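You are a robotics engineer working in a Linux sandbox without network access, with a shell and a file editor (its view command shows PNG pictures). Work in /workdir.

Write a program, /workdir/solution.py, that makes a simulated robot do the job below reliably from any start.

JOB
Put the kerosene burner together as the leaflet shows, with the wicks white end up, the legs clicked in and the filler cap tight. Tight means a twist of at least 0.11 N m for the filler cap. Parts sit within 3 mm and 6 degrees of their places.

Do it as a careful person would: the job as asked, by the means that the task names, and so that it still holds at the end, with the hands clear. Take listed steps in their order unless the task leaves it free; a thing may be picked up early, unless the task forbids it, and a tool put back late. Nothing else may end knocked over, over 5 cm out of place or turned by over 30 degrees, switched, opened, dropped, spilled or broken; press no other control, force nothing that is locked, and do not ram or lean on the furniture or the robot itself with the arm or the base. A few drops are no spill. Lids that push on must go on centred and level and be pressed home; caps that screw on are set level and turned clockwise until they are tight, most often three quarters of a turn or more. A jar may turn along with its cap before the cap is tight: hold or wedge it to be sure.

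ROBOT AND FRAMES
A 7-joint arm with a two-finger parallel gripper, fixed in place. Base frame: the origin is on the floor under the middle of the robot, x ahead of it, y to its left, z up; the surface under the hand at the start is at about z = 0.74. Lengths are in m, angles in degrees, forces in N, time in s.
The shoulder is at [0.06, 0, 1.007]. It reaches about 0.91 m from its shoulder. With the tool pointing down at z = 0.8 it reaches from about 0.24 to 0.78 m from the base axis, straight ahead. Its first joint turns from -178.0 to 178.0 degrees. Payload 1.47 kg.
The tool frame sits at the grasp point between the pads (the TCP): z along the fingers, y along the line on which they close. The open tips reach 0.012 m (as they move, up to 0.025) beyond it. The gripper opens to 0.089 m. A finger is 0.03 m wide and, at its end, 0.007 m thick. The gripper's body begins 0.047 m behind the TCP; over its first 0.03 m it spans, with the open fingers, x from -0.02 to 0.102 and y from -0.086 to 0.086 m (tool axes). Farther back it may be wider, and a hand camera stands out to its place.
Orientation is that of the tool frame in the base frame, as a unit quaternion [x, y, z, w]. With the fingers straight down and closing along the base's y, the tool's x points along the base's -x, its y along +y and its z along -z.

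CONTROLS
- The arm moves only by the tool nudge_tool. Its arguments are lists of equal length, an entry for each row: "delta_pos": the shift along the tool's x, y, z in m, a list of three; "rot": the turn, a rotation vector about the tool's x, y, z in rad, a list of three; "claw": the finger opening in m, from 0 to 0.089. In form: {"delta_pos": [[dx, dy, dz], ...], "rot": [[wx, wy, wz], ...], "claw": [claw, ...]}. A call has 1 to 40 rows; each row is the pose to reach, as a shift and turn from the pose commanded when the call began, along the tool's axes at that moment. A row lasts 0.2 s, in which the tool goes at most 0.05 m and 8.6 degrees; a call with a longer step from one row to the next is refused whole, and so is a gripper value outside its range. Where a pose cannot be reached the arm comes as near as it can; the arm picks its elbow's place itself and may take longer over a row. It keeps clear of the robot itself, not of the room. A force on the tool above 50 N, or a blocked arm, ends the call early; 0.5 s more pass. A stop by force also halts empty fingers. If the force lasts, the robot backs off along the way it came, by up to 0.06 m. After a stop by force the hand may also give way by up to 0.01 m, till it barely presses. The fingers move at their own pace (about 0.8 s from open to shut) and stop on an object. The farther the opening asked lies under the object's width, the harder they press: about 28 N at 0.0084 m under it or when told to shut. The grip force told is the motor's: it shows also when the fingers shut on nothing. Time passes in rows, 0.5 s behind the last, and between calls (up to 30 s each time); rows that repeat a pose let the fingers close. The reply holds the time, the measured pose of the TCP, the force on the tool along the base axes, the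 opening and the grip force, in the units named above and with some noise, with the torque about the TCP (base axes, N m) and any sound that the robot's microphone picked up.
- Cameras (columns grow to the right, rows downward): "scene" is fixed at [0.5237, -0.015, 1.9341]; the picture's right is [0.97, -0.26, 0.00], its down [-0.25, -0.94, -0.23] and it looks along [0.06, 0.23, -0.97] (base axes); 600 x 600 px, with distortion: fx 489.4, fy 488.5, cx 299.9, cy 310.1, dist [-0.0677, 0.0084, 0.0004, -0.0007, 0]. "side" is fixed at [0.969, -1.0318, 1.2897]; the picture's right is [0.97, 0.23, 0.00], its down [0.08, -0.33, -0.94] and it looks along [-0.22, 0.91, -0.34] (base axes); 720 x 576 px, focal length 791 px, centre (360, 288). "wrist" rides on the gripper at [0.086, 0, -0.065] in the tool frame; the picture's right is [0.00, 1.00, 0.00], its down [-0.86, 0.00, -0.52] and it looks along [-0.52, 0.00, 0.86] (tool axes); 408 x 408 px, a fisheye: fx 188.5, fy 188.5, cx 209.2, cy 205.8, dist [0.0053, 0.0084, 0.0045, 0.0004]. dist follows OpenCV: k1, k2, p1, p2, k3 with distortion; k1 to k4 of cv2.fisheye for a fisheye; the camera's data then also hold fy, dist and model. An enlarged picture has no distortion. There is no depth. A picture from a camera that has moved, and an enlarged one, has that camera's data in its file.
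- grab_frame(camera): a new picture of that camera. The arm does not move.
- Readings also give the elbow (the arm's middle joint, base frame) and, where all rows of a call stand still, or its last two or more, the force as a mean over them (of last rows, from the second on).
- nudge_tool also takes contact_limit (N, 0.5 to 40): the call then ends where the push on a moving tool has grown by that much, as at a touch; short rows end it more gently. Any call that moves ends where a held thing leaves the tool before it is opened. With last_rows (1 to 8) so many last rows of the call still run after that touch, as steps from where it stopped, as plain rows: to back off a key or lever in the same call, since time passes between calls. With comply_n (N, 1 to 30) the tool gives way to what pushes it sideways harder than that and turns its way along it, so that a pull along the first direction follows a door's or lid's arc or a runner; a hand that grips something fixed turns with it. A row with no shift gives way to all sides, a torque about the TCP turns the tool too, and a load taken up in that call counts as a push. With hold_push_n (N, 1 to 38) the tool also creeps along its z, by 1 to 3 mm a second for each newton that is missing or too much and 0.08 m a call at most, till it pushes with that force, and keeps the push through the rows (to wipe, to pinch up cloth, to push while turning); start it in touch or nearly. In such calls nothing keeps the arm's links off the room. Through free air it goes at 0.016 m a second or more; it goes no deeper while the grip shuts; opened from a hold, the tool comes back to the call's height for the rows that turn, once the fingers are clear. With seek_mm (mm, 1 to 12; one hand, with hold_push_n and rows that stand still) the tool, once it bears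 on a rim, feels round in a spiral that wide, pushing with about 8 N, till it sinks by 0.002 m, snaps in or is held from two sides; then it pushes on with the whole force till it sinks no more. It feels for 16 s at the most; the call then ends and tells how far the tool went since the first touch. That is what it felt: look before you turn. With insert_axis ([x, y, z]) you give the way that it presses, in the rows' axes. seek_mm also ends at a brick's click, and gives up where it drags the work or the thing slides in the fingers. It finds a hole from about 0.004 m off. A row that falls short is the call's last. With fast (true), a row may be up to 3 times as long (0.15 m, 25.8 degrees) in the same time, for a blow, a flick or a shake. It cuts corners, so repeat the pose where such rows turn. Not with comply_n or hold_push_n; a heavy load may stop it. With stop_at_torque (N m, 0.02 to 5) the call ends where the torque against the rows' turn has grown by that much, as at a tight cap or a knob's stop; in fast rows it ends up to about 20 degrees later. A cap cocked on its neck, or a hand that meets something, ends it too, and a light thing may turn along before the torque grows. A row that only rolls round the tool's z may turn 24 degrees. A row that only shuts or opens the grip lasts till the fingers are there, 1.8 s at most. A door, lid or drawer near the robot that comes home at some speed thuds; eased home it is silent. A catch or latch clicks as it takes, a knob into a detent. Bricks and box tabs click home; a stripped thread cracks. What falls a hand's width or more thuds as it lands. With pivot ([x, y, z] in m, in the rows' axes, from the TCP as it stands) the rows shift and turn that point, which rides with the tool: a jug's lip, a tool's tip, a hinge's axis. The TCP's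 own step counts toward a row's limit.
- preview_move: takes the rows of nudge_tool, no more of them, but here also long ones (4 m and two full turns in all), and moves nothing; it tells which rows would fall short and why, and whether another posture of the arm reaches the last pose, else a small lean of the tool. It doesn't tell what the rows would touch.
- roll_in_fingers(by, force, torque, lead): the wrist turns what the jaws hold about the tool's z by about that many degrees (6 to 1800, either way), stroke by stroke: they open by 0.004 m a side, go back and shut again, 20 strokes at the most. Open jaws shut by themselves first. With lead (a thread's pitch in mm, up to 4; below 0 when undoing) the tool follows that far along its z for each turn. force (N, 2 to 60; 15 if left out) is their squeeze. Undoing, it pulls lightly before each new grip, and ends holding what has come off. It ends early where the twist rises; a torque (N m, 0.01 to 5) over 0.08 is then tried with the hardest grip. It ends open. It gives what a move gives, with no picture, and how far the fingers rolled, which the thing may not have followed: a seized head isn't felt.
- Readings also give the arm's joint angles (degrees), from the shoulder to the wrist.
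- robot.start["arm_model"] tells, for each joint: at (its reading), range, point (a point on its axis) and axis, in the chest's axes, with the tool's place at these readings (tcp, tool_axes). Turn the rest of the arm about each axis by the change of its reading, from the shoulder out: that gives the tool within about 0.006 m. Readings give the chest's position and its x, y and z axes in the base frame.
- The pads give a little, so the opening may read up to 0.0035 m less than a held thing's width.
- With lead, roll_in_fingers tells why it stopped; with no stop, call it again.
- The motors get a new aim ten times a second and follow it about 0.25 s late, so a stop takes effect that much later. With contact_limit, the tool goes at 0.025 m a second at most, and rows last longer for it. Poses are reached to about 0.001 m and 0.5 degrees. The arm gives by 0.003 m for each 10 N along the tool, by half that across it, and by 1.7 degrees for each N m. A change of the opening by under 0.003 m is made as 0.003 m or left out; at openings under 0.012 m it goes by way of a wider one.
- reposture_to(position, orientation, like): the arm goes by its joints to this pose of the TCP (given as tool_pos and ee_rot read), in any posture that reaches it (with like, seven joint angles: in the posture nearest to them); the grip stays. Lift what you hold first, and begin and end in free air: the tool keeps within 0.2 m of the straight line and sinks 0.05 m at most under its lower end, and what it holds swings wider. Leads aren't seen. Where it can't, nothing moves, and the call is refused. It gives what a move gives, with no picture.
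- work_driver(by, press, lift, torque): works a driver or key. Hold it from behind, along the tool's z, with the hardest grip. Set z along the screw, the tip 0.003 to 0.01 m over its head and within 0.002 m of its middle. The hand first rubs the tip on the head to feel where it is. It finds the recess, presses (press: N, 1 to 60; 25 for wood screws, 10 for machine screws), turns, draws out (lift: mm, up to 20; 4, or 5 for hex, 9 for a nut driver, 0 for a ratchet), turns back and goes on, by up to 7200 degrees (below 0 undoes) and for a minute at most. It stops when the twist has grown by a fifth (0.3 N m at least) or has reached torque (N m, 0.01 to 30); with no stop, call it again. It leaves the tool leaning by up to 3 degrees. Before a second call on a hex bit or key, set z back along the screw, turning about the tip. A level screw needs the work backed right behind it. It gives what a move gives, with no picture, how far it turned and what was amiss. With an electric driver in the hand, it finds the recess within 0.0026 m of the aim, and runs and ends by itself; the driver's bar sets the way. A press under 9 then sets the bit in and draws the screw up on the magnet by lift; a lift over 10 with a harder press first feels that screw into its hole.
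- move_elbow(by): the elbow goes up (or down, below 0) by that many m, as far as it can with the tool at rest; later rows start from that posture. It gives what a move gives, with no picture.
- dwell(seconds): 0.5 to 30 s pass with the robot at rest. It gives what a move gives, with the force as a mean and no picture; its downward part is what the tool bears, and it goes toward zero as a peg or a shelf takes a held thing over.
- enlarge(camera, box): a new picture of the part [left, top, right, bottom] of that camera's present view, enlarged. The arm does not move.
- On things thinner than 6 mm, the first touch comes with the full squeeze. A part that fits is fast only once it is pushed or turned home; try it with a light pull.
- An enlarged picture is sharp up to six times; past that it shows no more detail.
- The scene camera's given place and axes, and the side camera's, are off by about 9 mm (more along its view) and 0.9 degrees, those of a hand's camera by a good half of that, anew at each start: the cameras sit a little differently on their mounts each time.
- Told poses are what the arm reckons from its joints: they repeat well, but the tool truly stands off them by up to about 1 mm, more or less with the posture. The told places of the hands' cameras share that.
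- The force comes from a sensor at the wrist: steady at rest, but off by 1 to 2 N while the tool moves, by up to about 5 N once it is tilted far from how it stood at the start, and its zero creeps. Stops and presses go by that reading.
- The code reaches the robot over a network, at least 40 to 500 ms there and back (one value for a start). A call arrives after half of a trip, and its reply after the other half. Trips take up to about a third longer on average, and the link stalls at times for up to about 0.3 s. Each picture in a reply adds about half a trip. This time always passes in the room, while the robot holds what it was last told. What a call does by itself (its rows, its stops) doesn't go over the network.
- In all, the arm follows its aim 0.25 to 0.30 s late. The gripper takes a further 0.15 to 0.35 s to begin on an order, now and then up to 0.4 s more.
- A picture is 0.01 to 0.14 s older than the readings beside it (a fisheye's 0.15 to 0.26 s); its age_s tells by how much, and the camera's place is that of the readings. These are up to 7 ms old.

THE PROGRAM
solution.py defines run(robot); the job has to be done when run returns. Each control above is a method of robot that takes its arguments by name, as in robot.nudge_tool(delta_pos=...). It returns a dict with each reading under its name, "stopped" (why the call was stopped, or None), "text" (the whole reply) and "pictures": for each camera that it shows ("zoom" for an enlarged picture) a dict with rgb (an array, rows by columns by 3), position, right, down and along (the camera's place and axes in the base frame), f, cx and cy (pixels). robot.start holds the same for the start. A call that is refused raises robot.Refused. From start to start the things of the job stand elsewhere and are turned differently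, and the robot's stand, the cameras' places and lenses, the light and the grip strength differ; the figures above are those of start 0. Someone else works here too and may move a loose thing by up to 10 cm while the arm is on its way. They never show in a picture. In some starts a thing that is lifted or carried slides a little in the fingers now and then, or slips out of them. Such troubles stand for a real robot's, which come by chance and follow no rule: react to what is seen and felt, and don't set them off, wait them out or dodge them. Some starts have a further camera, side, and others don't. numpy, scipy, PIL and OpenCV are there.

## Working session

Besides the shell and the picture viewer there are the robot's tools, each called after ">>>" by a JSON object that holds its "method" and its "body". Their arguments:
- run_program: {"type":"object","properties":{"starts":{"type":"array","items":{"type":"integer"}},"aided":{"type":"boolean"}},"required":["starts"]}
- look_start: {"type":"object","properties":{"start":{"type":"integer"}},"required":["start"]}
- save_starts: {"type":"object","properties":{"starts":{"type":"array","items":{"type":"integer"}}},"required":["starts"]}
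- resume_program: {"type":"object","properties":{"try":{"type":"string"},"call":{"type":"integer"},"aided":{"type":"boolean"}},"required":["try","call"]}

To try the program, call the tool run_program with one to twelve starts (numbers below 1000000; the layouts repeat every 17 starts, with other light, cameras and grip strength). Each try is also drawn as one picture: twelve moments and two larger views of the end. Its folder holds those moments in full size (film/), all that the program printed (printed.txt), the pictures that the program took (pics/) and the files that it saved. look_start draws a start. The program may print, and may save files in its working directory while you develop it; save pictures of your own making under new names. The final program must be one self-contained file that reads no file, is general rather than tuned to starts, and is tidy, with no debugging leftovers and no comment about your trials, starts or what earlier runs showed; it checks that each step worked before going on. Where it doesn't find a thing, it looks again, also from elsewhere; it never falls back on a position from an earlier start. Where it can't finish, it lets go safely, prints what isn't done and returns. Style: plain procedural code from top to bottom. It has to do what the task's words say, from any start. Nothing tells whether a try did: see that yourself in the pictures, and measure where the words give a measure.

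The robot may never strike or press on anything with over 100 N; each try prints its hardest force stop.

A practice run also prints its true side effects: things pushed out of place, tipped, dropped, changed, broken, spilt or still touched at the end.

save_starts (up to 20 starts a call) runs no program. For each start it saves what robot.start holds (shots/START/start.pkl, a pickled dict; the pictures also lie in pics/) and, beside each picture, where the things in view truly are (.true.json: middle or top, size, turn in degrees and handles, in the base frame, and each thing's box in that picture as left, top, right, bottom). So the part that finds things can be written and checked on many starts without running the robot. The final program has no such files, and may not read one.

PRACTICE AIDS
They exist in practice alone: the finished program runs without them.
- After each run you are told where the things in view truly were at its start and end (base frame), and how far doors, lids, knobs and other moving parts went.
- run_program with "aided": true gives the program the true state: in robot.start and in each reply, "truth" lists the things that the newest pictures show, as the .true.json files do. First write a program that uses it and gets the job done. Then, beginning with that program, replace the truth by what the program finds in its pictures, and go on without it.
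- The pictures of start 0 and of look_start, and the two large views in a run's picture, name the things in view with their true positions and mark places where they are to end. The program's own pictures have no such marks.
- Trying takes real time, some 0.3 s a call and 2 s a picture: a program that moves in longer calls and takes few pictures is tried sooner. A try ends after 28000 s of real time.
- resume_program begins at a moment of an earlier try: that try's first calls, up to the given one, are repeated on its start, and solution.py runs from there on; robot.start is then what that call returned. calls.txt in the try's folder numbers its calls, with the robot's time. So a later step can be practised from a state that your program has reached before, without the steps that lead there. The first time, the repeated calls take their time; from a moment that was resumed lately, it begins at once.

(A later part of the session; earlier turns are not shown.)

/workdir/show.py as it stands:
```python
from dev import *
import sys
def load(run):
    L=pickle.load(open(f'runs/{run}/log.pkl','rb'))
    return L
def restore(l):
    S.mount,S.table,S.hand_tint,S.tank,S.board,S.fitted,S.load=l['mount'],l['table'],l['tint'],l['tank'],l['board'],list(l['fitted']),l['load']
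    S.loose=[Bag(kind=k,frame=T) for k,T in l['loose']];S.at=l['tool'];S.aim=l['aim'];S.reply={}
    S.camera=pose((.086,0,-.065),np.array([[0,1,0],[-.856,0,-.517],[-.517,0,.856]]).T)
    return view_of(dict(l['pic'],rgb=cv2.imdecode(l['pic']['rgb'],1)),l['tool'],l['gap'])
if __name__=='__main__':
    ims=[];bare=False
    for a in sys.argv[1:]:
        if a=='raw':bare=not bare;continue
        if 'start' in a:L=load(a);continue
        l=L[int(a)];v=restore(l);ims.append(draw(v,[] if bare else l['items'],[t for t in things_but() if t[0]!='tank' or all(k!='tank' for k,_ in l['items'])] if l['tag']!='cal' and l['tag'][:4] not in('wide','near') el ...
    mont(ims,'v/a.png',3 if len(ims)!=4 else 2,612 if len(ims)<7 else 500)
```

```bash
cd /workdir; kill -- -$(cat /tmp/bash_jobs.1000/5fe67d6b323d/pid); cat t_lay.py; cat src/e_plan.py
```

```text
from show import *
say=lambda *a,**k:None
import builtins
rng=np.random.default_rng(int(sys.argv[2]));kind=sys.argv[1];n=dict(rise=0,lay=0,none=0);worst=0
import dev;dev.say=say
for s in range(17):
    th=start_truth(s);reset();S.tank=[f for k,f in th if k=='tank'][0];S.reply={}
    S.camera=pose((.086,0,-.065),np.array([[0,1,0],[-.856,0,-.517],[-.517,0,.856]]).T)
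    S.board=upright(*(S.tank[:2,3]+polar(.25,np.arctan2(*(np.array([-1,1])*0+([f for k,f in th if k=='ring'][0]-[f for k,f in th if k=='jacket'][0])[:2,3])[::-1])+np.pi/2)),.74,np.arctan2(*(([f for k,f in th if k=='ring'][0]-[f for k,f in th if k=='jacket'][0])[:2,3])[::-1]))
    mine=[f for k,f in th if k==kind];j=rng.integers(len(mine))
    order=['cap','wick','inner','outer','spreader','jacket','leg','ring'];done=order[:order.index(kind)]
    S.fitted=[(k,t) for k,t in seats() if k in done]+[(k,t) for k,t in seats() if k==kind][:-1]
    S.homes=[(k,f) for k,f in th if k in done]+[(kind,f) for f in mine]
    S.loose=[Bag(kind=k,frame=f) for k,f in th if k not in done+['tank',kind]]
    m=SHAPES[kind];tubes=pillars(things_but(),.021)
    for rep in range(5):
        while 1:
            F=upright(*(mine[j][:2,3]+rng.normal(0,.05,2)),.74+m.radius,rng.uniform(0,7))@pose(axes=turn((0,np.pi/2,0)))@pose(-m.height/2*UP)
            P=carry_points(F,sleeve(m.radius,0,m.height))
            if gaps(P,np.zeros(len(P)),tubes).min()>0:break
        p=Bag(kind=kind,frame=F);t=time.time()
        r='rise' if plan_rising(p) else 'lay' if plan_laying(p) else 'none';n[r]+=1;worst=max(worst,time.time()-t)
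        if r=='none':print(s,(carry_points(F,m.height/2*UP)[:2]).round(2),'gap %.0f'%(1e3*gaps(P,np.zeros(len(P)),tubes).min()),'r %.2f'%np.linalg.norm(carry_points(F,m.height/2*UP)[:2]-SHOULDER[:2]),'%.1fs'%(time.time()-t),end='; ')
print(kind,n,'worst %.1f s'%worst)


# ---------------------------------------------------------------- choosing a grip
# width: what the fingers read on the part; depth: how far below its top the finger tips go;
# wide, release: how much wider they open to take it and to let it go; wall: radius at which a wall is pinched;
# entry, seat: the height of its foot over the tank's as it meets its place, and when it is home

def handling(width, depth, wide, release, entry, seat, wall=0.0):
    return Bag(width=width, depth=depth, wide=wide, release=release, entry=entry, seat=seat, wall=wall)


HANDLING = {
    'cap': handling(0.0304, 0.011, 0.016, 0.009, 0.078, 0.0715),
    'wick': handling(0.012, 0.021, 0.014, 0.008, 0.090, 0.066),
    'inner': handling(0.048, 0.025, 0.018, 0.010, 0.097, 0.090),
    'outer': handling(0.0052, 0.022, 0.017, 0.008, 0.090, 0.084, wall=0.0447),
    'spreader': handling(0.014, 0.011, 0.018, 0.010, 0.160, 0.154),
    'jacket': handling(0.0044, 0.0125, 0.018, 0.009, 0.084, 0.078, wall=0.0575),
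    'leg': handling(0.0148, 0.040, 0.016, 0.011, 0.075, 0.062),
    'ring': handling(0.006, 0.018, 0.016, 0.011, 0.197, 0.1853),
}
SPINS = np.arange(0, 360, 7.5) * DEG
LEANS = np.arange(0, 56, 5) * DEG


def hold_at(cost, point, heading, lean, width, shift=0.0):
    """A hold whose finger tips' edge runs through a point of the part, shift behind the middle of that edge."""
    axes = hand_axes(heading, lean)
    return Bag(cost=cost, width=width, tool=pose(point + axes @ (shift, 0, -tip_depth(width)), axes), rest=pose())


def fin_holds(cost, lean, radius):
    grip = HANDLING['ring']
    point = np.array([*polar(radius, FINS[0]), SHAPES['ring'].height - grip.depth + 0.0155 * np.sin(lean)])
    return [hold_at(cost + extra, point, FINS[0] + side, lean, grip.width) for side, extra in ((np.pi, 0), (0, 0.5))]


@lru_cache
def sliding_holds():
    """Holds that will do to slide the ring: by a fin's outer end, or across the plate between two fins."""
    fins, found = pillars([('ring', pose())])[1:], []
    for lean in LEANS:
        cost = lean / (10 * DEG)
        found += fin_holds(cost, lean, 0.09)
        for angle in FINS[0] + np.arange(20, 101, 10) * DEG:
            for side in (90 * DEG, -90 * DEG):
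                point = np.array([*polar(0.0924, angle), 0.002 + 0.0155 * np.sin(lean)])
                hold = hold_at(cost + 1, point, angle + side, lean, 0.039)
                points = carry_points(hold.tool, hand_points(0.039 + HANDLING['ring'].wide))
                if gaps(points, np.zeros(len(points)), fins).min() > 0.004:
                    found.append(hold)
    return sorted(found, key=lambda hold: hold.cost)


@lru_cache
def holds(kind):
    """The ways to hold a part, with the tool's pose in the part's frame, cheapest first."""
    grip, found = HANDLING[kind], []
    height = SHAPES[kind].height - grip.depth
    for lean in LEANS:
        cost, shift = lean / (10 * DEG), grip.depth * np.sin(lean) / 2
        if kind == 'ring':
            found += fin_holds(cost, lean, 0.058)
        elif grip.wall:
            corner = 0.0155 * np.sin(lean) * (kind == 'jacket')
            found += [hold_at(cost + 400 * corner, np.array([0, side, height + corner]), 0, lean, grip.width)
                      for side in (grip.wall, -grip.wall)]
        else:
            shift = min(0.013, lean * 0.03) if kind in ('cap', 'spreader') else shift
            found.append(hold_at(cost, height * UP, 0, lean, grip.width, shift))
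    return sorted(found, key=lambda hold: hold.cost)


def flipping_holds():
    """Holds across the upturned spreader's disc that bring it to rest on its rim, so tilted that it falls knob up."""
    found = []
    for lean in np.radians([115, 110, 120, 125, -100, -95, -105]):
        way = np.sign(lean)
        hold = hold_at(len(found) / 4, DISC + 0.006 * hand_axes(0, lean)[:, 2], 0, lean, 0.062, -0.003 * way)
        hold.rest = pose(0.022 * UP, turn((0, 55 * DEG * way, 0)))
        found.append(hold)
    return found


@lru_cache
def rising_holds(kind):
    """Holds that lean so far that they take a part as it lies, and then stand it up."""
    if kind == 'spreader':
        return flipping_holds()
    grip, model, found = HANDLING[kind], SHAPES[kind], []
    depths = {'wick': (0.012, 0.004), 'leg': (0.03, 0.015, 0.045, 0.06)}.get(kind, (0.012, 0.0))
    for lean in np.array([*range(-55, -29, 5), *range(35, 91, 5)]) * DEG:
        cost, way = (abs(lean) / (30 * DEG) - 1.5) ** 2, np.sign(lean)
        if not grip.wall:
            top = np.array([way * min(model.radius - 0.002, 0.012), 0, model.height])
            found += [hold_at(cost + rank / 2, top - depth * UP, 0, lean, grip.width, -0.0155 * way)
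                      for rank, depth in enumerate(depths)]
        elif abs(lean) < 56 * DEG:
            found += [hold_at(4 * cost, np.array([0, side, model.height - 0.016]), 0, lean, grip.width, 0.0155 * way)
                      for side in (grip.wall, -grip.wall)]
    return sorted(found, key=lambda hold: hold.cost)


def spun(kind, frame):
    """The poses that are the same as this one to a part."""
    return [frame @ upright(0, 0, 0, spin) for spin in (np.radians([0, 120, 240]) if kind == 'ring' else SPINS)]


def reach_cost(tools):
    """How awkward the poses are for the arm."""
    slack, twist = min(map(spare, tools)), max(abs(swivel(tool)) for tool in tools)
    if slack < LEAST_SPARE or twist > 160 * DEG or min(map(wrist_bend, tools)) < 0.05:
        return np.inf
    return (twist / (120 * DEG)) ** 2 + max(0, 0.025 - slack) / 0.012 + (max(0, slack - 0.35) / 0.05) ** 2


def crowding_cost(tool, opening, tubes):
    """How near the hand comes to other things; over 30 where it would touch one."""
    points, radii = body_points(tool, opening)
    if (points[:, 2] - radii).min() < S.table + 0.001:
        return np.inf
    gap = np.append(gaps(points, radii, tubes), board_gap(points, radii) - 0.015)
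    return (np.maximum(0, 1 - gap / 0.012) ** 2).sum() * 4 + 30 * (gap.min() < 0)


def best_spin(kind, frame, hold, opening, things, lift, bound=np.inf):
    """The cheapest (cost, pose of the part) for the hand to be at a part with this hold, and to lift it."""
    options = [(reach_cost([part @ hold, raised(part @ hold, lift)]) + 100 * (part @ hold)[2, 1] ** 2, part)
               for part in spun(kind, frame)]
    tubes, best = pillars(things), (np.inf, None)
    for cost, part in sorted(options, key=lambda pair: pair[0]):
        if cost >= min(bound, best[0]):
            break
        eye = Bag(frame=raised(part @ hold, 0.03) @ S.camera, tool=None)
        cost += crowding_cost(part @ hold, opening, tubes)
        cost += 2 * hidden(carry_points(part, circle(SHAPES[kind].radius, 6, z=0.02)), eye, things).mean()
        if cost < best[0]:
            best = cost, part
    return best


def plan_seat(kind, seat, hold, width, bound=np.inf):
    """The cheapest (cost, seat turned about its axis) for a part that is held in this way."""
    tool = S.tank @ seat @ hold
    lift = overhead(tool, (kind, inverse(hold)))[2, 3] - tool[2, 3]
    cost, end = best_spin(kind, S.tank @ seat, hold, width + HANDLING[kind].release, things_but(), lift, bound)
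    return cost, seat if end is None else inverse(S.tank) @ end


def plan(part, seat):
    """The cheapest way to take a part and to set it on its seat, or None."""
    best, least, kind = None, 30, part.kind
    for hold in holds(kind):
        if hold.cost >= least:
            break
        taking, start = best_spin(kind, part.frame, hold.tool, hold.width + HANDLING[kind].wide,
                                  things_but(part), 0.05, least - hold.cost)
        if hold.cost + taking < least:
            putting, end = plan_seat(kind, seat, hold.tool, hold.width, least - hold.cost - taking)
            if hold.cost + taking + putting < least:
                best, least = Bag(hold=hold, start=start, seat=end), hold.cost + taking + putting
    return best


def plan_slide(ring):
    """A way to slide the ring a little over the table so that a fin comes nearer and faces the arm, or None."""
    def remoteness(frame):
        inwards = bearing(frame[:3, 3]) + np.pi
        askew = min(abs(wrap(yaw_of(frame) + fin - inwards)) for fin in FINS)
        return np.linalg.norm(frame[:2, 3] - SHOULDER[:2]) + 0.1 * askew ** 2

    def rim_gap(frame):
        points = carry_points(frame, circle(SHAPES['ring'].radius, 48, z=0.006))
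        return min(gaps(points, np.zeros(len(points)), tubes).min(), board_gap(points))

    tubes, inwards = pillars(things_but(ring)), bearing(ring.frame[:3, 3]) + np.pi
    goals = [pose((*polar(far, inwards + side * DEG), 0)) @ ring.frame @ upright(0, 0, 0, spin * DEG)
             for far in (0.045, 0.03, 0.015, 0) for side in (0, -30, 30) for spin in range(-60, 61, 10)]
    room = min(0.008, rim_gap(ring.frame) - 0.001)
    goals = [goal for goal in goals if remoteness(goal) < remoteness(ring.frame) - 0.02 and rim_gap(goal) > room]
    grips = [(hold, start) for hold in sliding_holds() for start in spun('ring', ring.frame)
             if reach_cost([start @ hold.tool, raised(start @ hold.tool, 0.035)]) < 3]
    for goal in sorted(goals, key=remoteness):
        for hold, start in grips:
            end, opening = goal @ inverse(ring.frame) @ start, hold.width + HANDLING['ring'].wide
            tools = [between(start, end, share) @ hold.tool for share in (0, 0.5, 1)]
            if (reach_cost(tools + [raised(tools[2], 0.035)]) < 3
                    and max(crowding_cost(tool, opening, tubes) for tool in tools) < 10):
                return Bag(hold=hold, start=start, end=end)
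    return None


def plan_rising(part):
    """The cheapest way to take a fallen part and to stand it up again, or None."""
    kind, model, things = part.kind, SHAPES[part.kind], things_but(part)
    tubes, homes, ends, roll = pillars(things), homes_of(kind), [part.frame], 0.1
    if kind == 'spreader':
        homes = [pose(spot) for spot in free_spots(tubes)[:6]]
    elif not model.foot:
        homes.append(upright(*carry_points(part.frame, model.height / 2 * UP)[:2], S.table))
        ends, roll = ends + [part.frame @ pose(model.height * UP, turn((np.pi, 0, 0)))], 0.75
    homes = [home for home in homes if all(apart(home, frame) > model.radius + min(SHAPES[other].radius, 0.122) + 0.003
                                           for other, frame in things)]
    best, least = None, 30
    for hold in rising_holds(kind):
        opening, taking = hold.width + HANDLING[kind].release + 0.002, []
        for start in [frame for end in ends for frame in spun(kind, end)[::2]]:
            tool = start @ hold.tool
            cost = hold.cost + 4 * tool[2, 1] ** 2 + reach_cost([tool, raised(tool, 0.05)])
            if cost < least and tool[2, 2] < 0 and abs(tool[2, 1]) < roll:
                taking.append((cost + crowding_cost(tool, opening, tubes), start))
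        cost, start = min(taking, key=lambda pair: pair[0], default=(np.inf, None))
        for home in homes if cost < least else ():
            putting, end = best_spin(kind, home, hold.rest @ hold.tool, opening, things, 0.05, least - cost)
            if cost + putting < least:
                best, least = Bag(hold=hold, start=start, end=end @ hold.rest, opening=opening), cost + putting
    say('rising', least, best and [round(np.arcsin(best.hold.tool[2, 0]) / DEG)] + [(round(swivel(frame @ best.hold.tool) / DEG), round(spare(frame @ best.hold.tool), 3)) for frame in (best.start, best.end)])  #DBG
    return best


def free_spots(tubes):
    """Places on the table amid the known things, those with the most room round them first."""
    places = np.array([frame[:2, 3] for _, frame in S.homes + things_but()], np.float32)
    border = cv2.convexHull(places)
    grid = lattice(*map(np.arange, places.min(axis=0), places.max(axis=0), (0.035, 0.035)), S.table, 0, 0, 0)[:, :3]
    return sorted((spot for spot in grid if cv2.pointPolygonTest(border, tuple(spot[:2]), False) > 0),
                  key=lambda spot: -min(gaps(spot[None], np.zeros(1), tubes).min(), board_gap(spot[None])))


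def laying_holds(kind):
    """Holds from above on a fallen part, in a frame at its middle whose x points towards its top."""
    model, grip, found = SHAPES[kind], HANDLING[kind], []
    for lean in LEANS[:10:3] if not grip.wall else ():
        cost, shift = lean / (8 * DEG), 0.012 * (lean > 0)
        low = (0.0155 - shift) * np.sin(lean) - min(model.radius - 0.002, 0.012)
        for heading in (0, np.pi):
            if kind == 'spreader':
                found += [hold_at(cost + abs(askew) / 10, (0, 0, low), heading + askew * DEG, lean, 0.062, shift)
                          for askew in (0, -15, 15, -30, 30)]
            else:
                found += [hold_at(cost + 40 * abs(along), (along, 0, low), heading, lean, grip.width, shift)
                          for along in np.linspace(-0.42, 0.42, 7) * model.height]
            if kind == 'wick':
                found += [hold_at(cost + 2 + 100 * abs(aside), (0, aside, low), heading + 90 * DEG, lean, 0.055, shift)
                          for aside in ((0,) if lean else (0, -0.007, 0.007, -0.0135, 0.0135))]
    return found


def plan_laying(part):
    """A way to take a fallen part from above and to lay it where there is room to stand it up, or None."""
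    kind, model, axis = part.kind, SHAPES[part.kind], part.frame[:3, 2]
    middle, pitch, height = model.height / 2 * UP, -np.arcsin(axis[2]), model.radius
    if kind == 'spreader':
        middle, pitch, height = DISC, 0, 0.0165
    level = upright(*carry_points(part.frame, middle), np.arctan2(axis[1], axis[0])) @ pose(axes=turn((0, pitch, 0)))
    tubes = pillars(things_but(part), 0.021)

    def cost(hold, frame):
        tool = frame @ hold.tool
        return hold.cost + reach_cost([tool, raised(tool, 0.05)]) + crowding_cost(tool, hold.width + 0.01, tubes)

    hold = min(laying_holds(kind), key=lambda hold: cost(hold, level), default=None)
    if hold is None or cost(hold, level) > 30:
        return None
    for spot in free_spots(tubes)[:8]:
        for side in (180, 120, -120, 60, -60, 0):
            laid = upright(*(spot + height * UP), bearing(spot) + side * DEG)
            end = laid @ inverse(level) @ part.frame
            points = hull_points(kind, end)
            if (gaps(points, np.zeros(len(points)), tubes).min() > 0.01 and cost(hold, laid) < 10
                    and plan_rising(Bag(kind=kind, frame=end))):
                hold.tool = inverse(part.frame) @ level @ hold.tool
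                return Bag(hold=hold, start=part.frame, end=end, opening=hold.width + 0.01)
    return None


def seats():
    """The parts and their poses on the tank, in the leaflet's order."""
    sockets = sorted(SOCKETS, key=lambda xy: -np.linalg.norm(carry_points(S.tank, (*xy, 0)) - SHOULDER))
    places = ([('cap', NECK)] + [('wick', hole) for hole in HOLES]
              + [(kind, (0, 0)) for kind in ('inner', 'outer', 'spreader', 'jacket')]
              + [('leg', socket) for socket in sockets] + [('ring', (0, 0))])
    return [(kind, upright(*place, HANDLING[kind].seat)) for kind, place in places]
```

```bash
cd /workdir; diff -u old/src_035/e_plan.py src/e_plan.py; for f in a_head b_shapes c_vision d_motion f_find g_steps; do diff -u old/src_035/$f.py src/$f.py; done
```

```text
--- old/src_035/e_plan.py	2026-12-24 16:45:53.317267975 +0000
+++ src/e_plan.py	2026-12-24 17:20:21.876541199 +0000
@@ -26,7 +26,7 @@
 def hold_at(cost, point, heading, lean, width, shift=0.0):
     """A hold whose finger tips' edge runs through a point of the part, shift behind the middle of that edge."""
     axes = hand_axes(heading, lean)
-    return Bag(cost=cost, width=width, tool=pose(point + axes @ (shift, 0, -tip_depth(width)), axes))
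+    return Bag(cost=cost, width=width, tool=pose(point + axes @ (shift, 0, -tip_depth(width)), axes), rest=pose())
 
 
 def fin_holds(cost, lean, radius):
@@ -71,9 +71,22 @@
     return sorted(found, key=lambda hold: hold.cost)
 
 
+def flipping_holds():
+    """Holds across the upturned spreader's disc that bring it to rest on its rim, so tilted that it falls knob up."""
+    found = []
+    for lean in np.radians([115, 110, 120, 125, -100, -95, -105]):
+        way = np.sign(lean)
+        hold = hold_at(len(found) / 4, DISC + 0.006 * hand_axes(0, lean)[:, 2], 0, lean, 0.062, -0.003 * way)
+        hold.rest = pose(0.022 * UP, turn((0, 55 * DEG * way, 0)))
+        found.append(hold)
+    return found
+
+
 @lru_cache
 def rising_holds(kind):
     """Holds that lean so far that they take a part as it lies, and then stand it up."""
+    if kind == 'spreader':
+        return flipping_holds()
     grip, model, found = HANDLING[kind], SHAPES[kind], []
     depths = {'wick': (0.012, 0.004), 'leg': (0.03, 0.015, 0.045, 0.06)}.get(kind, (0.012, 0.0))
     for lean in np.array([*range(-55, -29, 5), *range(35, 91, 5)]) * DEG:
@@ -178,28 +191,29 @@
 
 
 def plan_rising(part):
-    """The cheapest way to take a fallen part and to stand it where one of its kind stood, or None."""
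+    """The cheapest way to take a fallen part and to stand it up again, or None."""
     kind, model, things = part.kind, SHAPES[part.kind], things_but(part)
-    opening, tubes = HANDLING[kind].width + HANDLING[kind].release + 0.002, pillars(things)
-    homes, ends = homes_of(kind), [part.frame]
-    if not model.foot:
+    tubes, homes, ends, roll = pillars(things), homes_of(kind), [part.frame], 0.1
+    if kind == 'spreader':
+        homes = [pose(spot) for spot in free_spots(tubes)[:6]]
+    elif not model.foot:
         homes.append(upright(*carry_points(part.frame, model.height / 2 * UP)[:2], S.table))
-        ends.append(part.frame @ pose(model.height * UP, turn((np.pi, 0, 0))))
+        ends, roll = ends + [part.frame @ pose(model.height * UP, turn((np.pi, 0, 0)))], 0.75
     homes = [home for home in homes if all(apart(home, frame) > model.radius + min(SHAPES[other].radius, 0.122) + 0.003
                                            for other, frame in things)]
     best, least = None, 30
     for hold in rising_holds(kind):
-        taking = []
+        opening, taking = hold.width + HANDLING[kind].release + 0.002, []
         for start in [frame for end in ends for frame in spun(kind, end)[::2]]:
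             tool = start @ hold.tool
             cost = hold.cost + 4 * tool[2, 1] ** 2 + reach_cost([tool, raised(tool, 0.05)])
-            if cost < least and tool[2, 2] < 0 and abs(tool[2, 1]) < (0.1 if model.foot else 0.75):
+            if cost < least and tool[2, 2] < 0 and abs(tool[2, 1]) < roll:
                 taking.append((cost + crowding_cost(tool, opening, tubes), start))
         cost, start = min(taking, key=lambda pair: pair[0], default=(np.inf, None))
         for home in homes if cost < least else ():
-            putting, end = best_spin(kind, home, hold.tool, opening, things, 0.05, least - cost)
+            putting, end = best_spin(kind, home, hold.rest @ hold.tool, opening, things, 0.05, least - cost)
             if cost + putting < least:
-                best, least = Bag(hold=hold, start=start, end=end, opening=opening), cost + putting
+                best, least = Bag(hold=hold, start=start, end=end @ hold.rest, opening=opening), cost + putting
     say('rising', least, best and [round(np.arcsin(best.hold.tool[2, 0]) / DEG)] + [(round(swivel(frame @ best.hold.tool) / DEG), round(spare(frame @ best.hold.tool), 3)) for frame in (best.start, best.end)])  #DBG
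     return best
 
@@ -213,31 +227,44 @@
                   key=lambda spot: -min(gaps(spot[None], np.zeros(1), tubes).min(), board_gap(spot[None])))
 
 
+def laying_holds(kind):
+    """Holds from above on a fallen part, in a frame at its middle whose x points towards its top."""
+    model, grip, found = SHAPES[kind], HANDLING[kind], []
+    for lean in LEANS[:10:3] if not grip.wall else ():
+        cost, shift = lean / (8 * DEG), 0.012 * (lean > 0)
+        low = (0.0155 - shift) * np.sin(lean) - min(model.radius - 0.002, 0.012)
+        for heading in (0, np.pi):
+            if kind == 'spreader':
+                found += [hold_at(cost + abs(askew) / 10, (0, 0, low), heading + askew * DEG, lean, 0.062, shift)
+                          for askew in (0, -15, 15, -30, 30)]
+            else:
+                found += [hold_at(cost + 40 * abs(along), (along, 0, low), heading, lean, grip.width, shift)
+                          for along in np.linspace(-0.42, 0.42, 7) * model.height]
+            if kind == 'wick':
+                found += [hold_at(cost + 2 + 100 * abs(aside), (0, aside, low), heading + 90 * DEG, lean, 0.055, shift)
+                          for aside in ((0,) if lean else (0, -0.007, 0.007, -0.0135, 0.0135))]
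+    return found
+
+
 def plan_laying(part):
     """A way to take a fallen part from above and to lay it where there is room to stand it up, or None."""
-    kind, model, grip, axis = part.kind, SHAPES[part.kind], HANDLING[part.kind], part.frame[:3, 2]
-    tubes, tips = pillars(things_but(part), 0.021), -min(model.radius - 0.002, 0.012)
-    level = pose(carry_points(part.frame, model.height / 2 * UP),
-                 turn(np.arctan2(axis[1], axis[0]) * UP) @ turn((0, -np.arcsin(axis[2]), 0)))
-    grips = []
-    for lean, shift in ((0, 0), (15 * DEG, 0.012), (30 * DEG, 0.012)) if not grip.wall else ():
-        low, extra = tips + (0.0155 - shift) * np.sin(lean), lean / (8 * DEG)
-        grips += [hold_at(extra + 5 * abs(share), (share * model.height, 0, low), heading, lean, grip.width, shift)
-                  for share in (0, -0.15, 0.15, -0.3, 0.3, -0.42, 0.42) for heading in (0, np.pi)]
-        grips += [hold_at(extra + 2 + 100 * abs(aside), (0, aside, low), heading, lean, model.height, shift)
-                  for aside in ((0,) if lean else (0, -0.007, 0.007, -0.0135, 0.0135))
-                  for heading in (90 * DEG, -90 * DEG) if kind == 'wick']
+    kind, model, axis = part.kind, SHAPES[part.kind], part.frame[:3, 2]
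+    middle, pitch, height = model.height / 2 * UP, -np.arcsin(axis[2]), model.radius
+    if kind == 'spreader':
+        middle, pitch, height = DISC, 0, 0.0165
+    level = upright(*carry_points(part.frame, middle), np.arctan2(axis[1], axis[0])) @ pose(axes=turn((0, pitch, 0)))
+    tubes = pillars(things_but(part), 0.021)
 
     def cost(hold, frame):
         tool = frame @ hold.tool
         return hold.cost + reach_cost([tool, raised(tool, 0.05)]) + crowding_cost(tool, hold.width + 0.01, tubes)
 
-    hold = min(grips, key=lambda hold: cost(hold, level), default=None)
+    hold = min(laying_holds(kind), key=lambda hold: cost(hold, level), default=None)
     if hold is None or cost(hold, level) > 30:
         return None
     for spot in free_spots(tubes)[:8]:
         for side in (180, 120, -120, 60, -60, 0):
-            laid = upright(*(spot + model.radius * UP), bearing(spot) + side * DEG)
+            laid = upright(*(spot + height * UP), bearing(spot) + side * DEG)
             end = laid @ inverse(level) @ part.frame
             points = hull_points(kind, end)
             if (gaps(points, np.zeros(len(points)), tubes).min() > 0.01 and cost(hold, laid) < 10
--- old/src_035/b_shapes.py	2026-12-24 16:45:53.317144045 +0000
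+++ src/b_shapes.py	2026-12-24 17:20:21.870380115 +0000
@@ -13,6 +13,7 @@
 NECK = polar(0.095, -73 * DEG)
 FINS = [(30 + 120 * k) * DEG for k in range(3)]
 HOLDER_TOP = 0.019
+DISC = np.array([0, 0, 0.007])  # the middle of the spreader's disc; 'underside' is the spreader seen from below
 
 
 def shape(drums, marks, enough, rims=(), flanks=(), bars=(), skin=(), foot=0.0, yaws=(0.0,), grid=0.002):
@@ -104,6 +105,9 @@
         rims=[(0, 0, 0.0085, 0.031, 0), (0, 0, 0.0222, 0.0066, 0)], flanks=[(0, 0, 0.007, 0.012, 0.021)],
         marks=[('yellow', circle(0.027, 16, z=0.009), 0.7), ('yellow', circle(0.015, 8, z=0.01), 0.3),
                ('yellow', circle(0.036, 16, z=0.008), -0.7)], enough=0.55),
+    'underside': shape(
+        drums=[(0, 0, 0, 0.019, 0, 0.003), (0, 0, 0, 0.0215, 0.003, 0.006), (0, 0, 0, 0.031, 0.006, 0.0085)],
+        rims=[(0, 0, 0, 0.019, 0), (0, 0, 0.006, 0.022, 0), (0, 0, 0.006, 0.031, 0)], marks=[], enough=0),
     'jacket': tube_shape(0.0576, 0.0589, 0.096),
     'leg': shape(
         drums=[(0, 0, 0, 0.005, 0, 0.0133), (0, 0, 0, 0.0075, 0.0133, 0.1233), (0, 0, 0, 0.0039, 0.1233, 0.13),
--- old/src_035/c_vision.py	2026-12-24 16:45:53.317182670 +0000
+++ src/c_vision.py	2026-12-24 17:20:21.871013124 +0000
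@@ -418,6 +418,25 @@
     return max(fits, key=lambda pair: pair[1], default=(home, 0.0))
 
 
+def fit_tumbled(view, others):
+    """The best (pose, agreement) of the spreader at any height and either side up, from the largest yellow patch."""
+    yellow = (feature(view, 'yellow') > 0.5).astype(np.uint8)
+    patch = max(cv2.findContours(yellow, cv2.RETR_EXTERNAL, cv2.CHAIN_APPROX_NONE)[0], key=cv2.contourArea, default=())
+    if len(patch) < 60:
+        return pose(), 0.0
+    middle, sizes, _ = cv2.fitEllipse(patch)
+    centre = carry_points(view.frame, np.append(middle - view.centre, view.f) * 0.064 / max(sizes))
+    tilts = np.arange(-40, 41, 4) * DEG
+    changes, fits = lattice(*[(-0.0012, 0, 0.0012)] * 2, (-0.008, 0, 0.008), tilts, tilts, 0), [(pose(), 0.0)]
+    for kind, flip, doubt in (('spreader', 0, 0.07), ('underside', np.pi, -0.07)):
+        rough = pose(centre, turn((flip, 0, 0))) @ pose(-DISC)
+        for frame in search(view, kind, rough, changes, others, pose(centre, view.frame[:3, :3]), 0.0):
+            for _ in range(2):
+                frame, support = fit([view], kind, frame, others, (0.003, 0.003, 0.005, 0.1, 0.1, 1e-4))
+            fits.append((frame, support - doubt))
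+    return max(fits, key=lambda pair: pair[1])
+
+
 def calibrate(views, tanks):
     """Finds how the hand camera sits, and the tank, from its apparent pose in each of several views."""
     def unpack(x):
--- old/src_035/f_find.py	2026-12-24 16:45:53.317308379 +0000
+++ src/f_find.py	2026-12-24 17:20:21.872078047 +0000
@@ -156,6 +156,15 @@
     return [frame] if support > VERY_SURE and tilt_of(frame) * SHAPES[kind].height > 0.012 else []
 
 
+def find_tumbled(view, kind):
+    """The pose, in a list, of a spreader that was dropped and rests on something or lies upside down."""
+    if kind != 'spreader' or not homes_of(kind):
+        return []
+    frame, support = fit_tumbled(view, [thing for thing in things_but() if thing[0] != kind])
+    say('  tumbled', support, tilt_of(frame) / DEG, (frame[2, 3] - S.table) * 1e3)  #DBG
+    return [frame] if support > VERY_SURE and (tilt_of(frame) > 8 * DEG or frame[2, 3] > S.table + 0.005) else []
+
+
 def look_around(part):
     """Renews the places of the loose parts near this one; gives those of its own kind that were seen."""
     middle = part.frame[:3, 3]
@@ -165,7 +174,7 @@
         old = [thing for thing in S.loose if thing.kind == kind]
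         if kind == part.kind or any(apart(thing.frame, part.frame) < 0.22 for thing in old):
             centre = middle if kind == part.kind else np.mean([thing.frame[:3, 3] for thing in old], axis=0)
-            frames = find_leaning(view, kind) if kind == part.kind else []
+            frames = find_leaning(view, kind) + find_tumbled(view, kind) if kind == part.kind else []
             frames += find_standing(view, kind, centre, 0.15, count - len(frames))
             new = [Bag(kind=kind, frame=frame) for frame in frames]
             kept = [thing for thing in old if all(apart(thing.frame, other.frame) > 0.02 for other in new)]
--- old/src_035/g_steps.py	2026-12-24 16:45:53.317343423 +0000
+++ src/g_steps.py	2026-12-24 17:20:21.891538993 +0000
@@ -120,12 +120,12 @@
 def take(kind, seat):
     """Finds a part of this kind and lifts it."""
     place, slides = SHOULDER, 0
-    holes = homes_of(kind)[-1:] if SHAPES[kind].foot else []
+    hideouts = homes_of(kind)[-1:] if SHAPES[kind].foot else [S.tank] * (kind == 'spreader')
     for _ in range(10):
         guess = min((thing for thing in S.loose if thing.kind == kind), default=None,
                     key=lambda thing: (not on_burner(thing), np.linalg.norm(thing.frame[:2, 3] - place[:2])))
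-        if guess is None and holes:
-            guess = Bag(kind=kind, frame=holes.pop())
+        if guess is None and hideouts:
+            guess = Bag(kind=kind, frame=hideouts.pop())
         elif guess is None:
             if kind not in LYING:
                 break
@@ -139,7 +139,9 @@
         if apart(part.frame, guess.frame) > 0.03:
             say('moved', kind, apart(part.frame, guess.frame))  #DBG
             continue
-        if kind == 'ring' and slides < 2 and (way is None or way.hold.cost > 2.6) and slide_ring(part):
+        if tilt_of(part.frame) > 90 * DEG:
+            stand_up(part)
+        elif kind == 'ring' and slides < 2 and (way is None or way.hold.cost > 2.6) and slide_ring(part):
             slides += 1
         elif way is None:
             raise Mishap(f'there is no way to grip the {NAMES[kind]}')
```

```bash
cd /workdir; python3 build.py; cat build.py; timeout 100 python3 -u -X faulthandler -c "
import faulthandler,sys;faulthandler.dump_traceback_later(30,repeat=True)
sys.argv=['t_lay.py','wick','1']
exec(open('t_lay.py').read().replace(\"if r=='none':print\",\"if 1:print\"))" 2>&1 | tail -40
```

```text
1993 lines
import glob,sys,re
final='final' in sys.argv
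files=[f for f in sorted(glob.glob('/workdir/src/*.py')) if not(final and 'z_debug' in f)]
text=''.join(open(f).read() for f in files)
if final:text=''.join(l for l in text.splitlines(True) if '#DBG' not in l)
compile(text,'solution.py','exec');open('/workdir/solution.py','w').write(text);print(len(text.splitlines()),'lines')
0 [0.33 0.39] gap 65 r 0.47 10.9s; 0 [0.37 0.38] gap 18 r 0.49 13.5s; Timeout (0:00:30)!
Thread 0x00007f769a0d1780 (most recent call first):
  File "<string>", line 837 in gaps
  File "<string>", line 1133 in crowding_cost
  File "<string>", line 1146 in best_spin
  File "<string>", line 1225 in plan_rising
  File "<string>", line 22 in <module>
  File "<string>", line 4 in <module>
0 [0.34 0.4 ] gap 35 r 0.49 9.5s; 0 [0.37 0.36] gap 41 r 0.47 18.1s; Timeout (0:00:30)!
Thread 0x00007f769a0d1780 (most recent call first):
  File "<string>", line 840 in gaps
  File "<string>", line 1133 in crowding_cost
  File "<string>", line 1146 in best_spin
  File "<string>", line 1225 in plan_rising
  File "<string>", line 1282 in plan_laying
  File "<string>", line 22 in <module>
  File "<string>", line 4 in <module>
0 [0.46 0.37] gap 6 r 0.55 20.1s; 1 [0.15 0.54] gap 24 r 0.55 11.5s; Timeout (0:00:30)!
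Thread 0x00007f769a0d1780 (most recent call first):
  File "<string>", line 92 in circle
  File "<string>", line 1147 in best_spin
  File "<string>", line 1225 in plan_rising
  File "<string>", line 1282 in plan_laying
  File "<string>", line 22 in <module>
  File "<string>", line 4 in <module>
1 [0.26 0.48] gap 7 r 0.52 8.0s; 1 [0.24 0.51] gap 7 r 0.54 0.8s; 
```

```bash
cd /workdir; cat x_drop4.py; cat src/g_steps.py
```

```text
_go, ARMED = go, []


def go(path, claw=None):
    if not ARMED or np.linalg.norm((path[-1] - path[0])[:2, 3]) < 0.15:
        return _go(path, claw)
    ARMED.clear()
    path = [row for start, goal in zip([S.aim] + path, path) for row in line(start, goal)][:40]
    far = np.array([np.linalg.norm((p - path[0])[:2, 3]) for p in path])
    n = max(0, int(np.searchsorted(far, RNG.uniform(0.06, 0.27))) - 2)
    rows = [inverse(S.aim) @ r for r in path[:n + 6]]
    kind, S.load = S.load[0], None
    S.claw = S.reply['finger_gap'] + 0.004
    note(S.robot.nudge_tool(delta_pos=[r[:3, 3].tolist() for r in rows], rot=[turn_vector(r[:3, :3]).tolist() for r in rows],
                            claw=[0.0 if i < n else S.claw for i in range(len(rows))]))
    S.aim = S.at.copy()
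    set_fingers(S.claw + 0.006)
    say('DROP', kind, path[n][:3, 3])
    raise Mishap('dropped ' + kind)


def keep_truth():
    pass


def run(robot):
    global RNG
    vars(S).update(robot=robot, mount=np.eye(4), scene_error=np.eye(4), table=TABLE_HEIGHT, hand_tint=None,
                   tank=None, board=None, loose=[], fitted=[], homes=[], load=None, claw=OPEN, tight=False)
    note(robot.start)
    S.aim = S.at.copy()
    S.camera = inverse(S.at) @ view_of(robot.start['pictures']['wrist']).told
    RNG = np.random.default_rng(int(robot.start['pictures']['scene']['rgb'].sum()) + SEED)
    import builtins
    shown = builtins.print
    globals()['print'] = lambda *a: None
    persist(learn_camera)
    kind, seat = seats()[9]
    report, home = [], None
    try:
        persist(take, kind, seat)
        home = S.way.start
        for rep in range(5):
            first = len(LINES)
            ARMED.append(1)
            try:
                bring_over()
            except Mishap:
                pass
            ARMED.clear()
            if S.load:
                set_down(home)
            survey()
            persist(take, kind, seat)
            report.append('ok' + 'm' * sum('MISHAP' in l for l in LINES[first:]))
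            set_down(home)
            S.loose.append(Bag(kind=kind, frame=home))
            persist(take, kind, seat)
    except Mishap:
        report.append('FAIL ' + [l for l in LINES if 'MISHAP' in l][-1])
    except Exception:
        import traceback
        shown(traceback.format_exc()[-700:])
    shown(' '.join(report))
    if S.load:
        set_down(home)
    park(0)
    finish_log()


# ---------------------------------------------------------------- taking

def hover(tool, kind, frame):
    """The pose with the finger tips a little above a part."""
    lowest = carry_points(tool, hand_points(0.03))[:, 2].min()
    return raised(tool, hull_points(kind, frame)[:, 2].max() + 0.012 - lowest)


def close_on(part, way):
    """Goes on to a loose part from close by and grips it; tells whether it is in the fingers."""
    hold, before, opening = way.hold, S.aim, S.claw
    tool = way.start @ hold.tool
    if not feel(tool, 4) or np.linalg.norm((S.at - tool)[:3, 3]) < 0.0035:
        way.grip = inverse(S.at) @ way.start
        way.grip[1, 3] = inverse(hold.tool)[1, 3]
        set_fingers(0)
        say('gripped', part.kind, str(S.reply['finger_gap']), S.reply['finger_force'], f'lean {np.arccos(-hold.tool[2, 2]) / DEG:.0f}')  #DBG
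        if holding(hold.width):
            S.way, S.load = way, (part.kind, way.grip)
            S.taken = S.load  #DBG
            S.loose = [thing for thing in S.loose if thing is not part]
            return True
        set_fingers(opening)
    say('MISSED', part.kind, (S.at - tool)[:3, 3] * 1e3)  #DBG
    move(before)
    return False


def grasp(part, way):
    """Looks closely at a standing part and grips it; tells whether it is in the fingers."""
    kind, hold = part.kind, way.hold
    spin, wide = inverse(part.frame) @ way.start, hold.width + HANDLING[kind].wide
    travel(hover(way.start @ hold.tool, kind, part.frame), min(OPEN, wide + 0.012))
    if not look_closely(part):
        return False
    way.start = part.frame @ spin
    move(hover(way.start @ hold.tool, kind, part.frame), wide)
    return close_on(part, way)


def holding(width):
    return abs(S.reply['finger_gap'] - width) < max(0.0025, 0.15 * width)


def let_go():
    """Opens the fingers a little and draws them up off the part."""
    kind, frame = S.load[0], S.at @ S.load[1]
    S.load = None
    set_fingers(S.way.hold.width + HANDLING[kind].release)
    follow(line(S.aim, raised(S.aim, 0.02), 0.006))
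    move(hover(S.aim, kind, frame))


def lift():
    follow(line(S.aim, raised(S.aim, 0.02), 0.005) + glide(raised(S.aim, 0.02), raised(S.aim, 0.05)))


def set_down(frame):
    """Stands the load on the table or in its holder, trying round about if it lands beside the hole."""
    tool = frame @ inverse(S.way.grip)
    travel(raised(tool, 0.05))
    record('down', look(np.concatenate([hull_points(S.load[0], S.at @ S.load[1]), hull_points(S.load[0], frame)])), [(S.load[0], S.at @ S.load[1]), (S.load[0], frame)])  #DBG
    for attempt in range(30 if in_holder(S.load[0], frame) else 1):
        aim = pose((*polar(0.0009 * np.sqrt(attempt), attempt * 137.5 * DEG), 0)) @ tool
        if attempt:
            follow([raised(S.aim, 0.004), raised(aim, S.aim[2, 3] + 0.004 - aim[2, 3])])
        feel(raised(aim, -0.004), 3)
        say('set down', attempt, (S.at - tool)[:3, 3] * 1e3, np.array(S.reply['joint angles']), quiet=True)  #DBG
        if S.at[2, 3] < tool[2, 3] + 0.007:
            break
    let_go()


def stand_up(part):
    """Stands a fallen part upright, or first lays it in the open; the hand swivels only with its fingers down."""
    way = plan_rising(part) or plan_laying(part)
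    if way is None:
        raise Mishap(f'there is no way to stand the {NAMES[part.kind]} up')
    start, end = way.start @ way.hold.tool, way.end @ way.hold.tool
    go_above(unleaned(start))
    travel(start @ pose(-0.045 * UP), way.opening)
    if close_on(part, way):
        say('joints', np.array(S.reply['joint angles']))  #DBG
        lift()
        go_above(unleaned(start))
        go_above(unleaned(end))
        set_down(way.end)
        go_above(unleaned(end))
        if tilt_of(way.end) < 45 * DEG:
            S.loose.append(Bag(kind=part.kind, frame=way.end))
        else:
            survey()


def slide_ring(ring):
    """Brings a ring that lies too far out for a sound grip nearer; tells whether it did."""
    way = plan_slide(ring)
    if way is None or not grasp(ring, way):
        return False
    start = raised(S.aim, 0.001)
    end = raised(way.end @ way.hold.tool, 0.001)
    follow([between(start, end, share) for share in eased(25)] + [raised(end, -0.001)], contact_limit=10)
    S.loose.append(Bag(kind='ring', frame=slid(way.start, S.at @ way.grip)))
    say('slid ring', (S.loose[-1].frame - way.start)[:2, 3] * 1e3, S.reply['stopped'])  #DBG
    let_go()
    return True


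def inspect(part, seat):
    """Looks at the place of a loose part from above; gives a leaning part of its kind, the nearest one, or None."""
    way = plan(part, seat)
    tool = way.start @ way.hold.tool if way else pose(part.frame[:3, 3], hand_axes(bearing(part.frame[:3, 3])))
    go_above(tool, OPEN)
    return min(look_around(part), default=None,
               key=lambda thing: (tilt_of(thing.frame) < DEG, apart(thing.frame, part.frame)))


def take(kind, seat):
    """Finds a part of this kind and lifts it."""
    place, slides = SHOULDER, 0
    hideouts = homes_of(kind)[-1:] if SHAPES[kind].foot else [S.tank] * (kind == 'spreader')
    for _ in range(10):
        guess = min((thing for thing in S.loose if thing.kind == kind), default=None,
                    key=lambda thing: (not on_burner(thing), np.linalg.norm(thing.frame[:2, 3] - place[:2])))
        if guess is None and hideouts:
            guess = Bag(kind=kind, frame=hideouts.pop())
        elif guess is None:
            if kind not in LYING:
                break
            stand_up(find_fallen(kind))
            continue
        part = guess if on_burner(guess) else inspect(guess, seat)
        if part is None:
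            S.loose = [thing for thing in S.loose if thing is not guess]
            continue
        place, way = part.frame[:3, 3], plan(part, seat)
        if apart(part.frame, guess.frame) > 0.03:
            say('moved', kind, apart(part.frame, guess.frame))  #DBG
            continue
        if tilt_of(part.frame) > 90 * DEG:
            stand_up(part)
        elif kind == 'ring' and slides < 2 and (way is None or way.hold.cost > 2.6) and slide_ring(part):
            slides += 1
        elif way is None:
            raise Mishap(f'there is no way to grip the {NAMES[kind]}')
        elif grasp(part, way):
            if not on_burner(part):
                way.start = upright(*way.start[:2, 3], S.table + SHAPES[kind].foot, yaw_of(way.start))
                S.homes.append((kind, way.start))
            return lift()
        elif SHAPES[kind].foot:
            S.loose = [thing for thing in S.loose if thing is not part]
    raise Mishap(f'the {NAMES[kind]} was not found and taken')


# ---------------------------------------------------------------- setting on

def tool_for(height):
    """The tool pose that holds the load upright over its seat, with its foot at this height over the tank's."""
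    seat = S.way.seat
    return raised(S.tank @ seat, height - seat[2, 3]) @ inverse(S.load[1])


def sight(wide):
    """Measures the tank and the load in one view; tells whether the tank is where it was."""
    kind, before = S.load[0], S.tank
    load = S.at @ S.load[1]
    whole = around(S.tank[:3, 3], 0.115, 0.06)
    middle = np.concatenate([around(S.tank[:3, 3], 0.065, 0.09)[12:],
                             around((S.tank @ S.way.seat)[:3, 3], 0.025, HANDLING[kind].entry)[12:]])
    for points in (whole if wide else middle, around(S.tank[:3, 3], 0.23)):
        view = look(np.concatenate([hull_points(kind, load), points]))
        if find_tank(view, [(kind, load)]):
            break
        record('LOST ' + kind, view, [(kind, load), ('tank', S.tank)], S.note)  #DBG
    else:
        raise Mishap('the kerosene tank is not where it was')
    if SHAPES[kind].radius > 0.02:
        measure_load(view)
    record(('high ' if wide else 'low ') + kind, view, [(kind, S.at @ S.load[1]), ('tank', S.tank)], S.note)  #DBG
    return apart(S.tank, before) < 0.01


def bring_over():
    """Carries the load high over its seat, following the tank if that has been moved."""
    kind, hold = S.load[0], S.way.hold
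    for _ in range(4):
        travel(drawn_in(overhead(tool_for(HANDLING[kind].entry), S.load), S.load))
        if sight(True):
            return
        cost, S.way.seat = plan_seat(kind, S.way.seat, hold.tool, hold.width)
        say('tank moved', cost)  #DBG
        if cost > 30:
            break
    raise Mishap(f'the {NAMES[kind]} cannot be brought over its place')


def snapped():
    """Pushes the leg that stands in its socket home; tells whether it was heard to click."""
    for limit in (18, 21):
        feel(raised(S.aim, -0.022), limit, 0.002)
        say('push', limit, f'short {((S.at @ S.load[1])[2, 3] - S.table - HANDLING["leg"].seat) * 1e3:.1f}', S.reply['wrist_force'])  #DBG
        if any(row.startswith('heard') and 'snap' in row for row in S.reply['text'].splitlines()):
            return True
    return False


def insert():
    """Lowers the load on to its seat, trying round about if it lands on a rim."""
    kind = S.load[0]
    grip = HANDLING[kind]
    unseen_slide = min(grip.depth, 0.03) if SHAPES[kind].radius < 0.02 else 0.0
    clear = grip.entry + max(0.012, unseen_slide)
    bring_over()
    for offset in map(pose, [(0, 0, 0)] * 2 + [*circle(0.002, 5), *circle(0.0035, 8)]):
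        move(tool_for(clear))
        if not sight(kind == 'spreader'):
            bring_over()
            continue
        move(offset @ tool_for(clear))
        touched = feel(offset @ tool_for(grip.seat - 0.010), 5, 0.0025)
        short = (S.at @ S.load[1])[2, 3] - S.table - grip.seat
        say('insert', kind, touched, f'short {short * 1e3:.1f}', S.reply['wrist_force'], str(S.reply['finger_gap']))  #DBG
        if touched and (snapped() if kind == 'leg' else short < (grip.entry - grip.seat) / 2):
            return
    move(tool_for(clear))
    raise Mishap(f'the {NAMES[kind]} does not go on to its place')


def misplaced(kind, seat):
    """Looks at a part that was let go on its seat; gives its pose if it sits beside it, and else None."""
    set_fingers(min(OPEN, S.claw + 0.03))
    frames = []
    for spin in (0, 50 * DEG, -100 * DEG):
        if spin:
            axes = hand_axes(bearing(S.at[:3, 3]) + np.clip(swivel(S.aim) + spin, -150 * DEG, 150 * DEG))
            above = hover(pose((S.tank @ seat)[:3, 3], axes), kind, raised(S.tank @ seat, 0.02))
            travel(drawn_in(max(above, overhead(above), key=lambda tool: tool[2, 3])), OPEN)
            find_tank(look(around(S.tank[:3, 3], 0.15, 0.06)), [(kind, S.tank @ seat)])
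        frame = find_on_seat(kind, seat)
        if frame is not None:
            if np.linalg.norm((frame - S.tank @ seat)[:3, 3]) < 0.003 and tilt_of(frame) < 3 * DEG:
                return None
            frames.append(frame)
    if not frames:
        raise Mishap(f'the {NAMES[kind]} is not seen on its place')
    return frames[0]


# ---------------------------------------------------------------- the filler cap

def twist():
    return float(S.reply['torque'][2])


def tighten_cap(seat):
    """Turns the cap clockwise, a quarter turn at a time, until it resists; tells whether it is tight."""
    grip, stroke, lead, thread = HANDLING['cap'], 90 * DEG, 0.003, 0.0056
    opening = grip.width + grip.release
    tubes = pillars(things_but())
    options = []
    for hold in holds('cap')[:8]:
        for part in spun('cap', S.tank @ seat):
            tools = [part @ upright(0, 0, -0.005, -share * stroke) @ hold.tool for share in (0, 0.5, 1)]
            cost = hold.cost + reach_cost(tools + [raised(tool, 0.035) for tool in tools])
            if cost < min([option[0] for option in options], default=30):
                options.append((cost + max(crowding_cost(tool, opening, tubes) for tool in tools), part, hold))
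    if not options:
        raise Mishap('the filler cap is out of reach')
    _, start, hold = min(options, key=lambda option: option[0])

    def at(angle, sunk):
        return start @ upright(0, 0, -min(sunk, thread), -angle) @ hold.tool

    travel(raised(at(0, 0), 0.025), opening)
    feel(at(0, 0), 4)
    sunk, tight = 0.0, False
    for _ in range(14):
        rest = twist()
        set_fingers(0)
        if not holding(grip.width):
            break
        stopped = follow([at(share * stroke, sunk + share * lead / 4) for share in np.linspace(0, 1, 24)[1:]],
                         stop_at_torque=0.16)
        say('stroke', _, stopped, f'{wrap(heading_of(at(0, 0)) - heading_of(S.at)) / DEG:.0f}', round(twist() - rest, 2), S.reply['wrist_force'], S.reply['torque'])  #DBG
        done = wrap(heading_of(at(0, 0)) - heading_of(S.aim))
        sunk += lead * done / (2 * np.pi)
        if stopped:
            twists = []
            while len(twists) < 10 and max(twists, default=0) < 0.22:
                done += 2.5 * DEG
                follow([at(done, sunk)] * 3)
                twists.append(twist() - rest)
            say('twists', np.round(twists, 2))  #DBG
            tight = max(twists) > 0.14
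            if tight:
                break
        set_fingers(opening)
        follow([at(angle, sunk) for angle in np.linspace(done, 0, 13)[1:]] + [at(0, sunk)])
    set_fingers(opening)
    move(raised(S.aim, 0.03))
    return tight


def screw_down(seat):
    """Tightens the cap that is set on the neck and looks whether it has gone down the thread."""
    home = upright(*NECK, 0.066)
    if not tighten_cap(seat) or misplaced('cap', home) is not None:
        raise Mishap('the filler cap is not tight')
    S.fitted[-1], S.tight = ('cap', home), True


# ---------------------------------------------------------------- the job

def put_on(kind, seat):
    """Takes a part and sets it on its seat, again if it comes to sit beside it."""
    for _ in range(3):
        take(kind, seat)
        insert()
        let_go()
        frame = None if kind == 'leg' else misplaced(kind, S.way.seat)
        if frame is None:
            S.fitted.append((kind, S.way.seat))
            return
        S.loose.append(Bag(kind=kind, frame=frame))
    raise Mishap(f'the {NAMES[kind]} does not stay on its place')


def persist(step, *arguments):
    """Does a step; after a mishap it frees the hand, surveys the table anew and tries again."""
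    for attempt in range(5):
        try:
            if S.load:
                set_down(S.way.start)
            if attempt or S.tank is None:
                survey(attempt // 2 % 2)
            if attempt > 1 and S.hand_tint is not None:
                search_table()
            return step(*arguments)
        except (Mishap, S.robot.Refused) as mishap:
            print(f'Mishap: {mishap}.')
            say('MISHAP', mishap)  #DBG
            keep_truth()  #DBG
    raise Mishap('it does not get any further')


def run(robot):
    """Learns the camera, sets the parts on in the leaflet's order and takes the hand clear."""
    vars(S).update(robot=robot, mount=np.eye(4), scene_error=np.eye(4), table=TABLE_HEIGHT, hand_tint=None,
                   tank=None, board=None, loose=[], fitted=[], homes=[], load=None, claw=OPEN, tight=False)
    note(robot.start)
    S.aim = S.at.copy()
    S.camera = inverse(S.at) @ view_of(robot.start['pictures']['wrist']).told
    try:
        persist(learn_camera)
        for kind, seat in seats():
            persist(put_on, kind, seat)
            if kind == 'cap':
                persist(screw_down, seat)
        print('The burner is put together.')
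    except Mishap:
        left = [f'{count} x {NAMES[kind]}' for kind, count in missing().items() if count]
        print('Not done:', ', '.join(left + ['tightening the filler cap'] * (not S.tight)))
    except Exception:  #DBG
        import traceback  #DBG
        print(traceback.format_exc()[-1200:])  #DBG
    try:
        if S.load:
            set_down(S.way.start)
        park(0)
    except (Mishap, robot.Refused) as mishap:
        print(f'The hand is not clear: {mishap}.')
    finish_log()  #DBG
```

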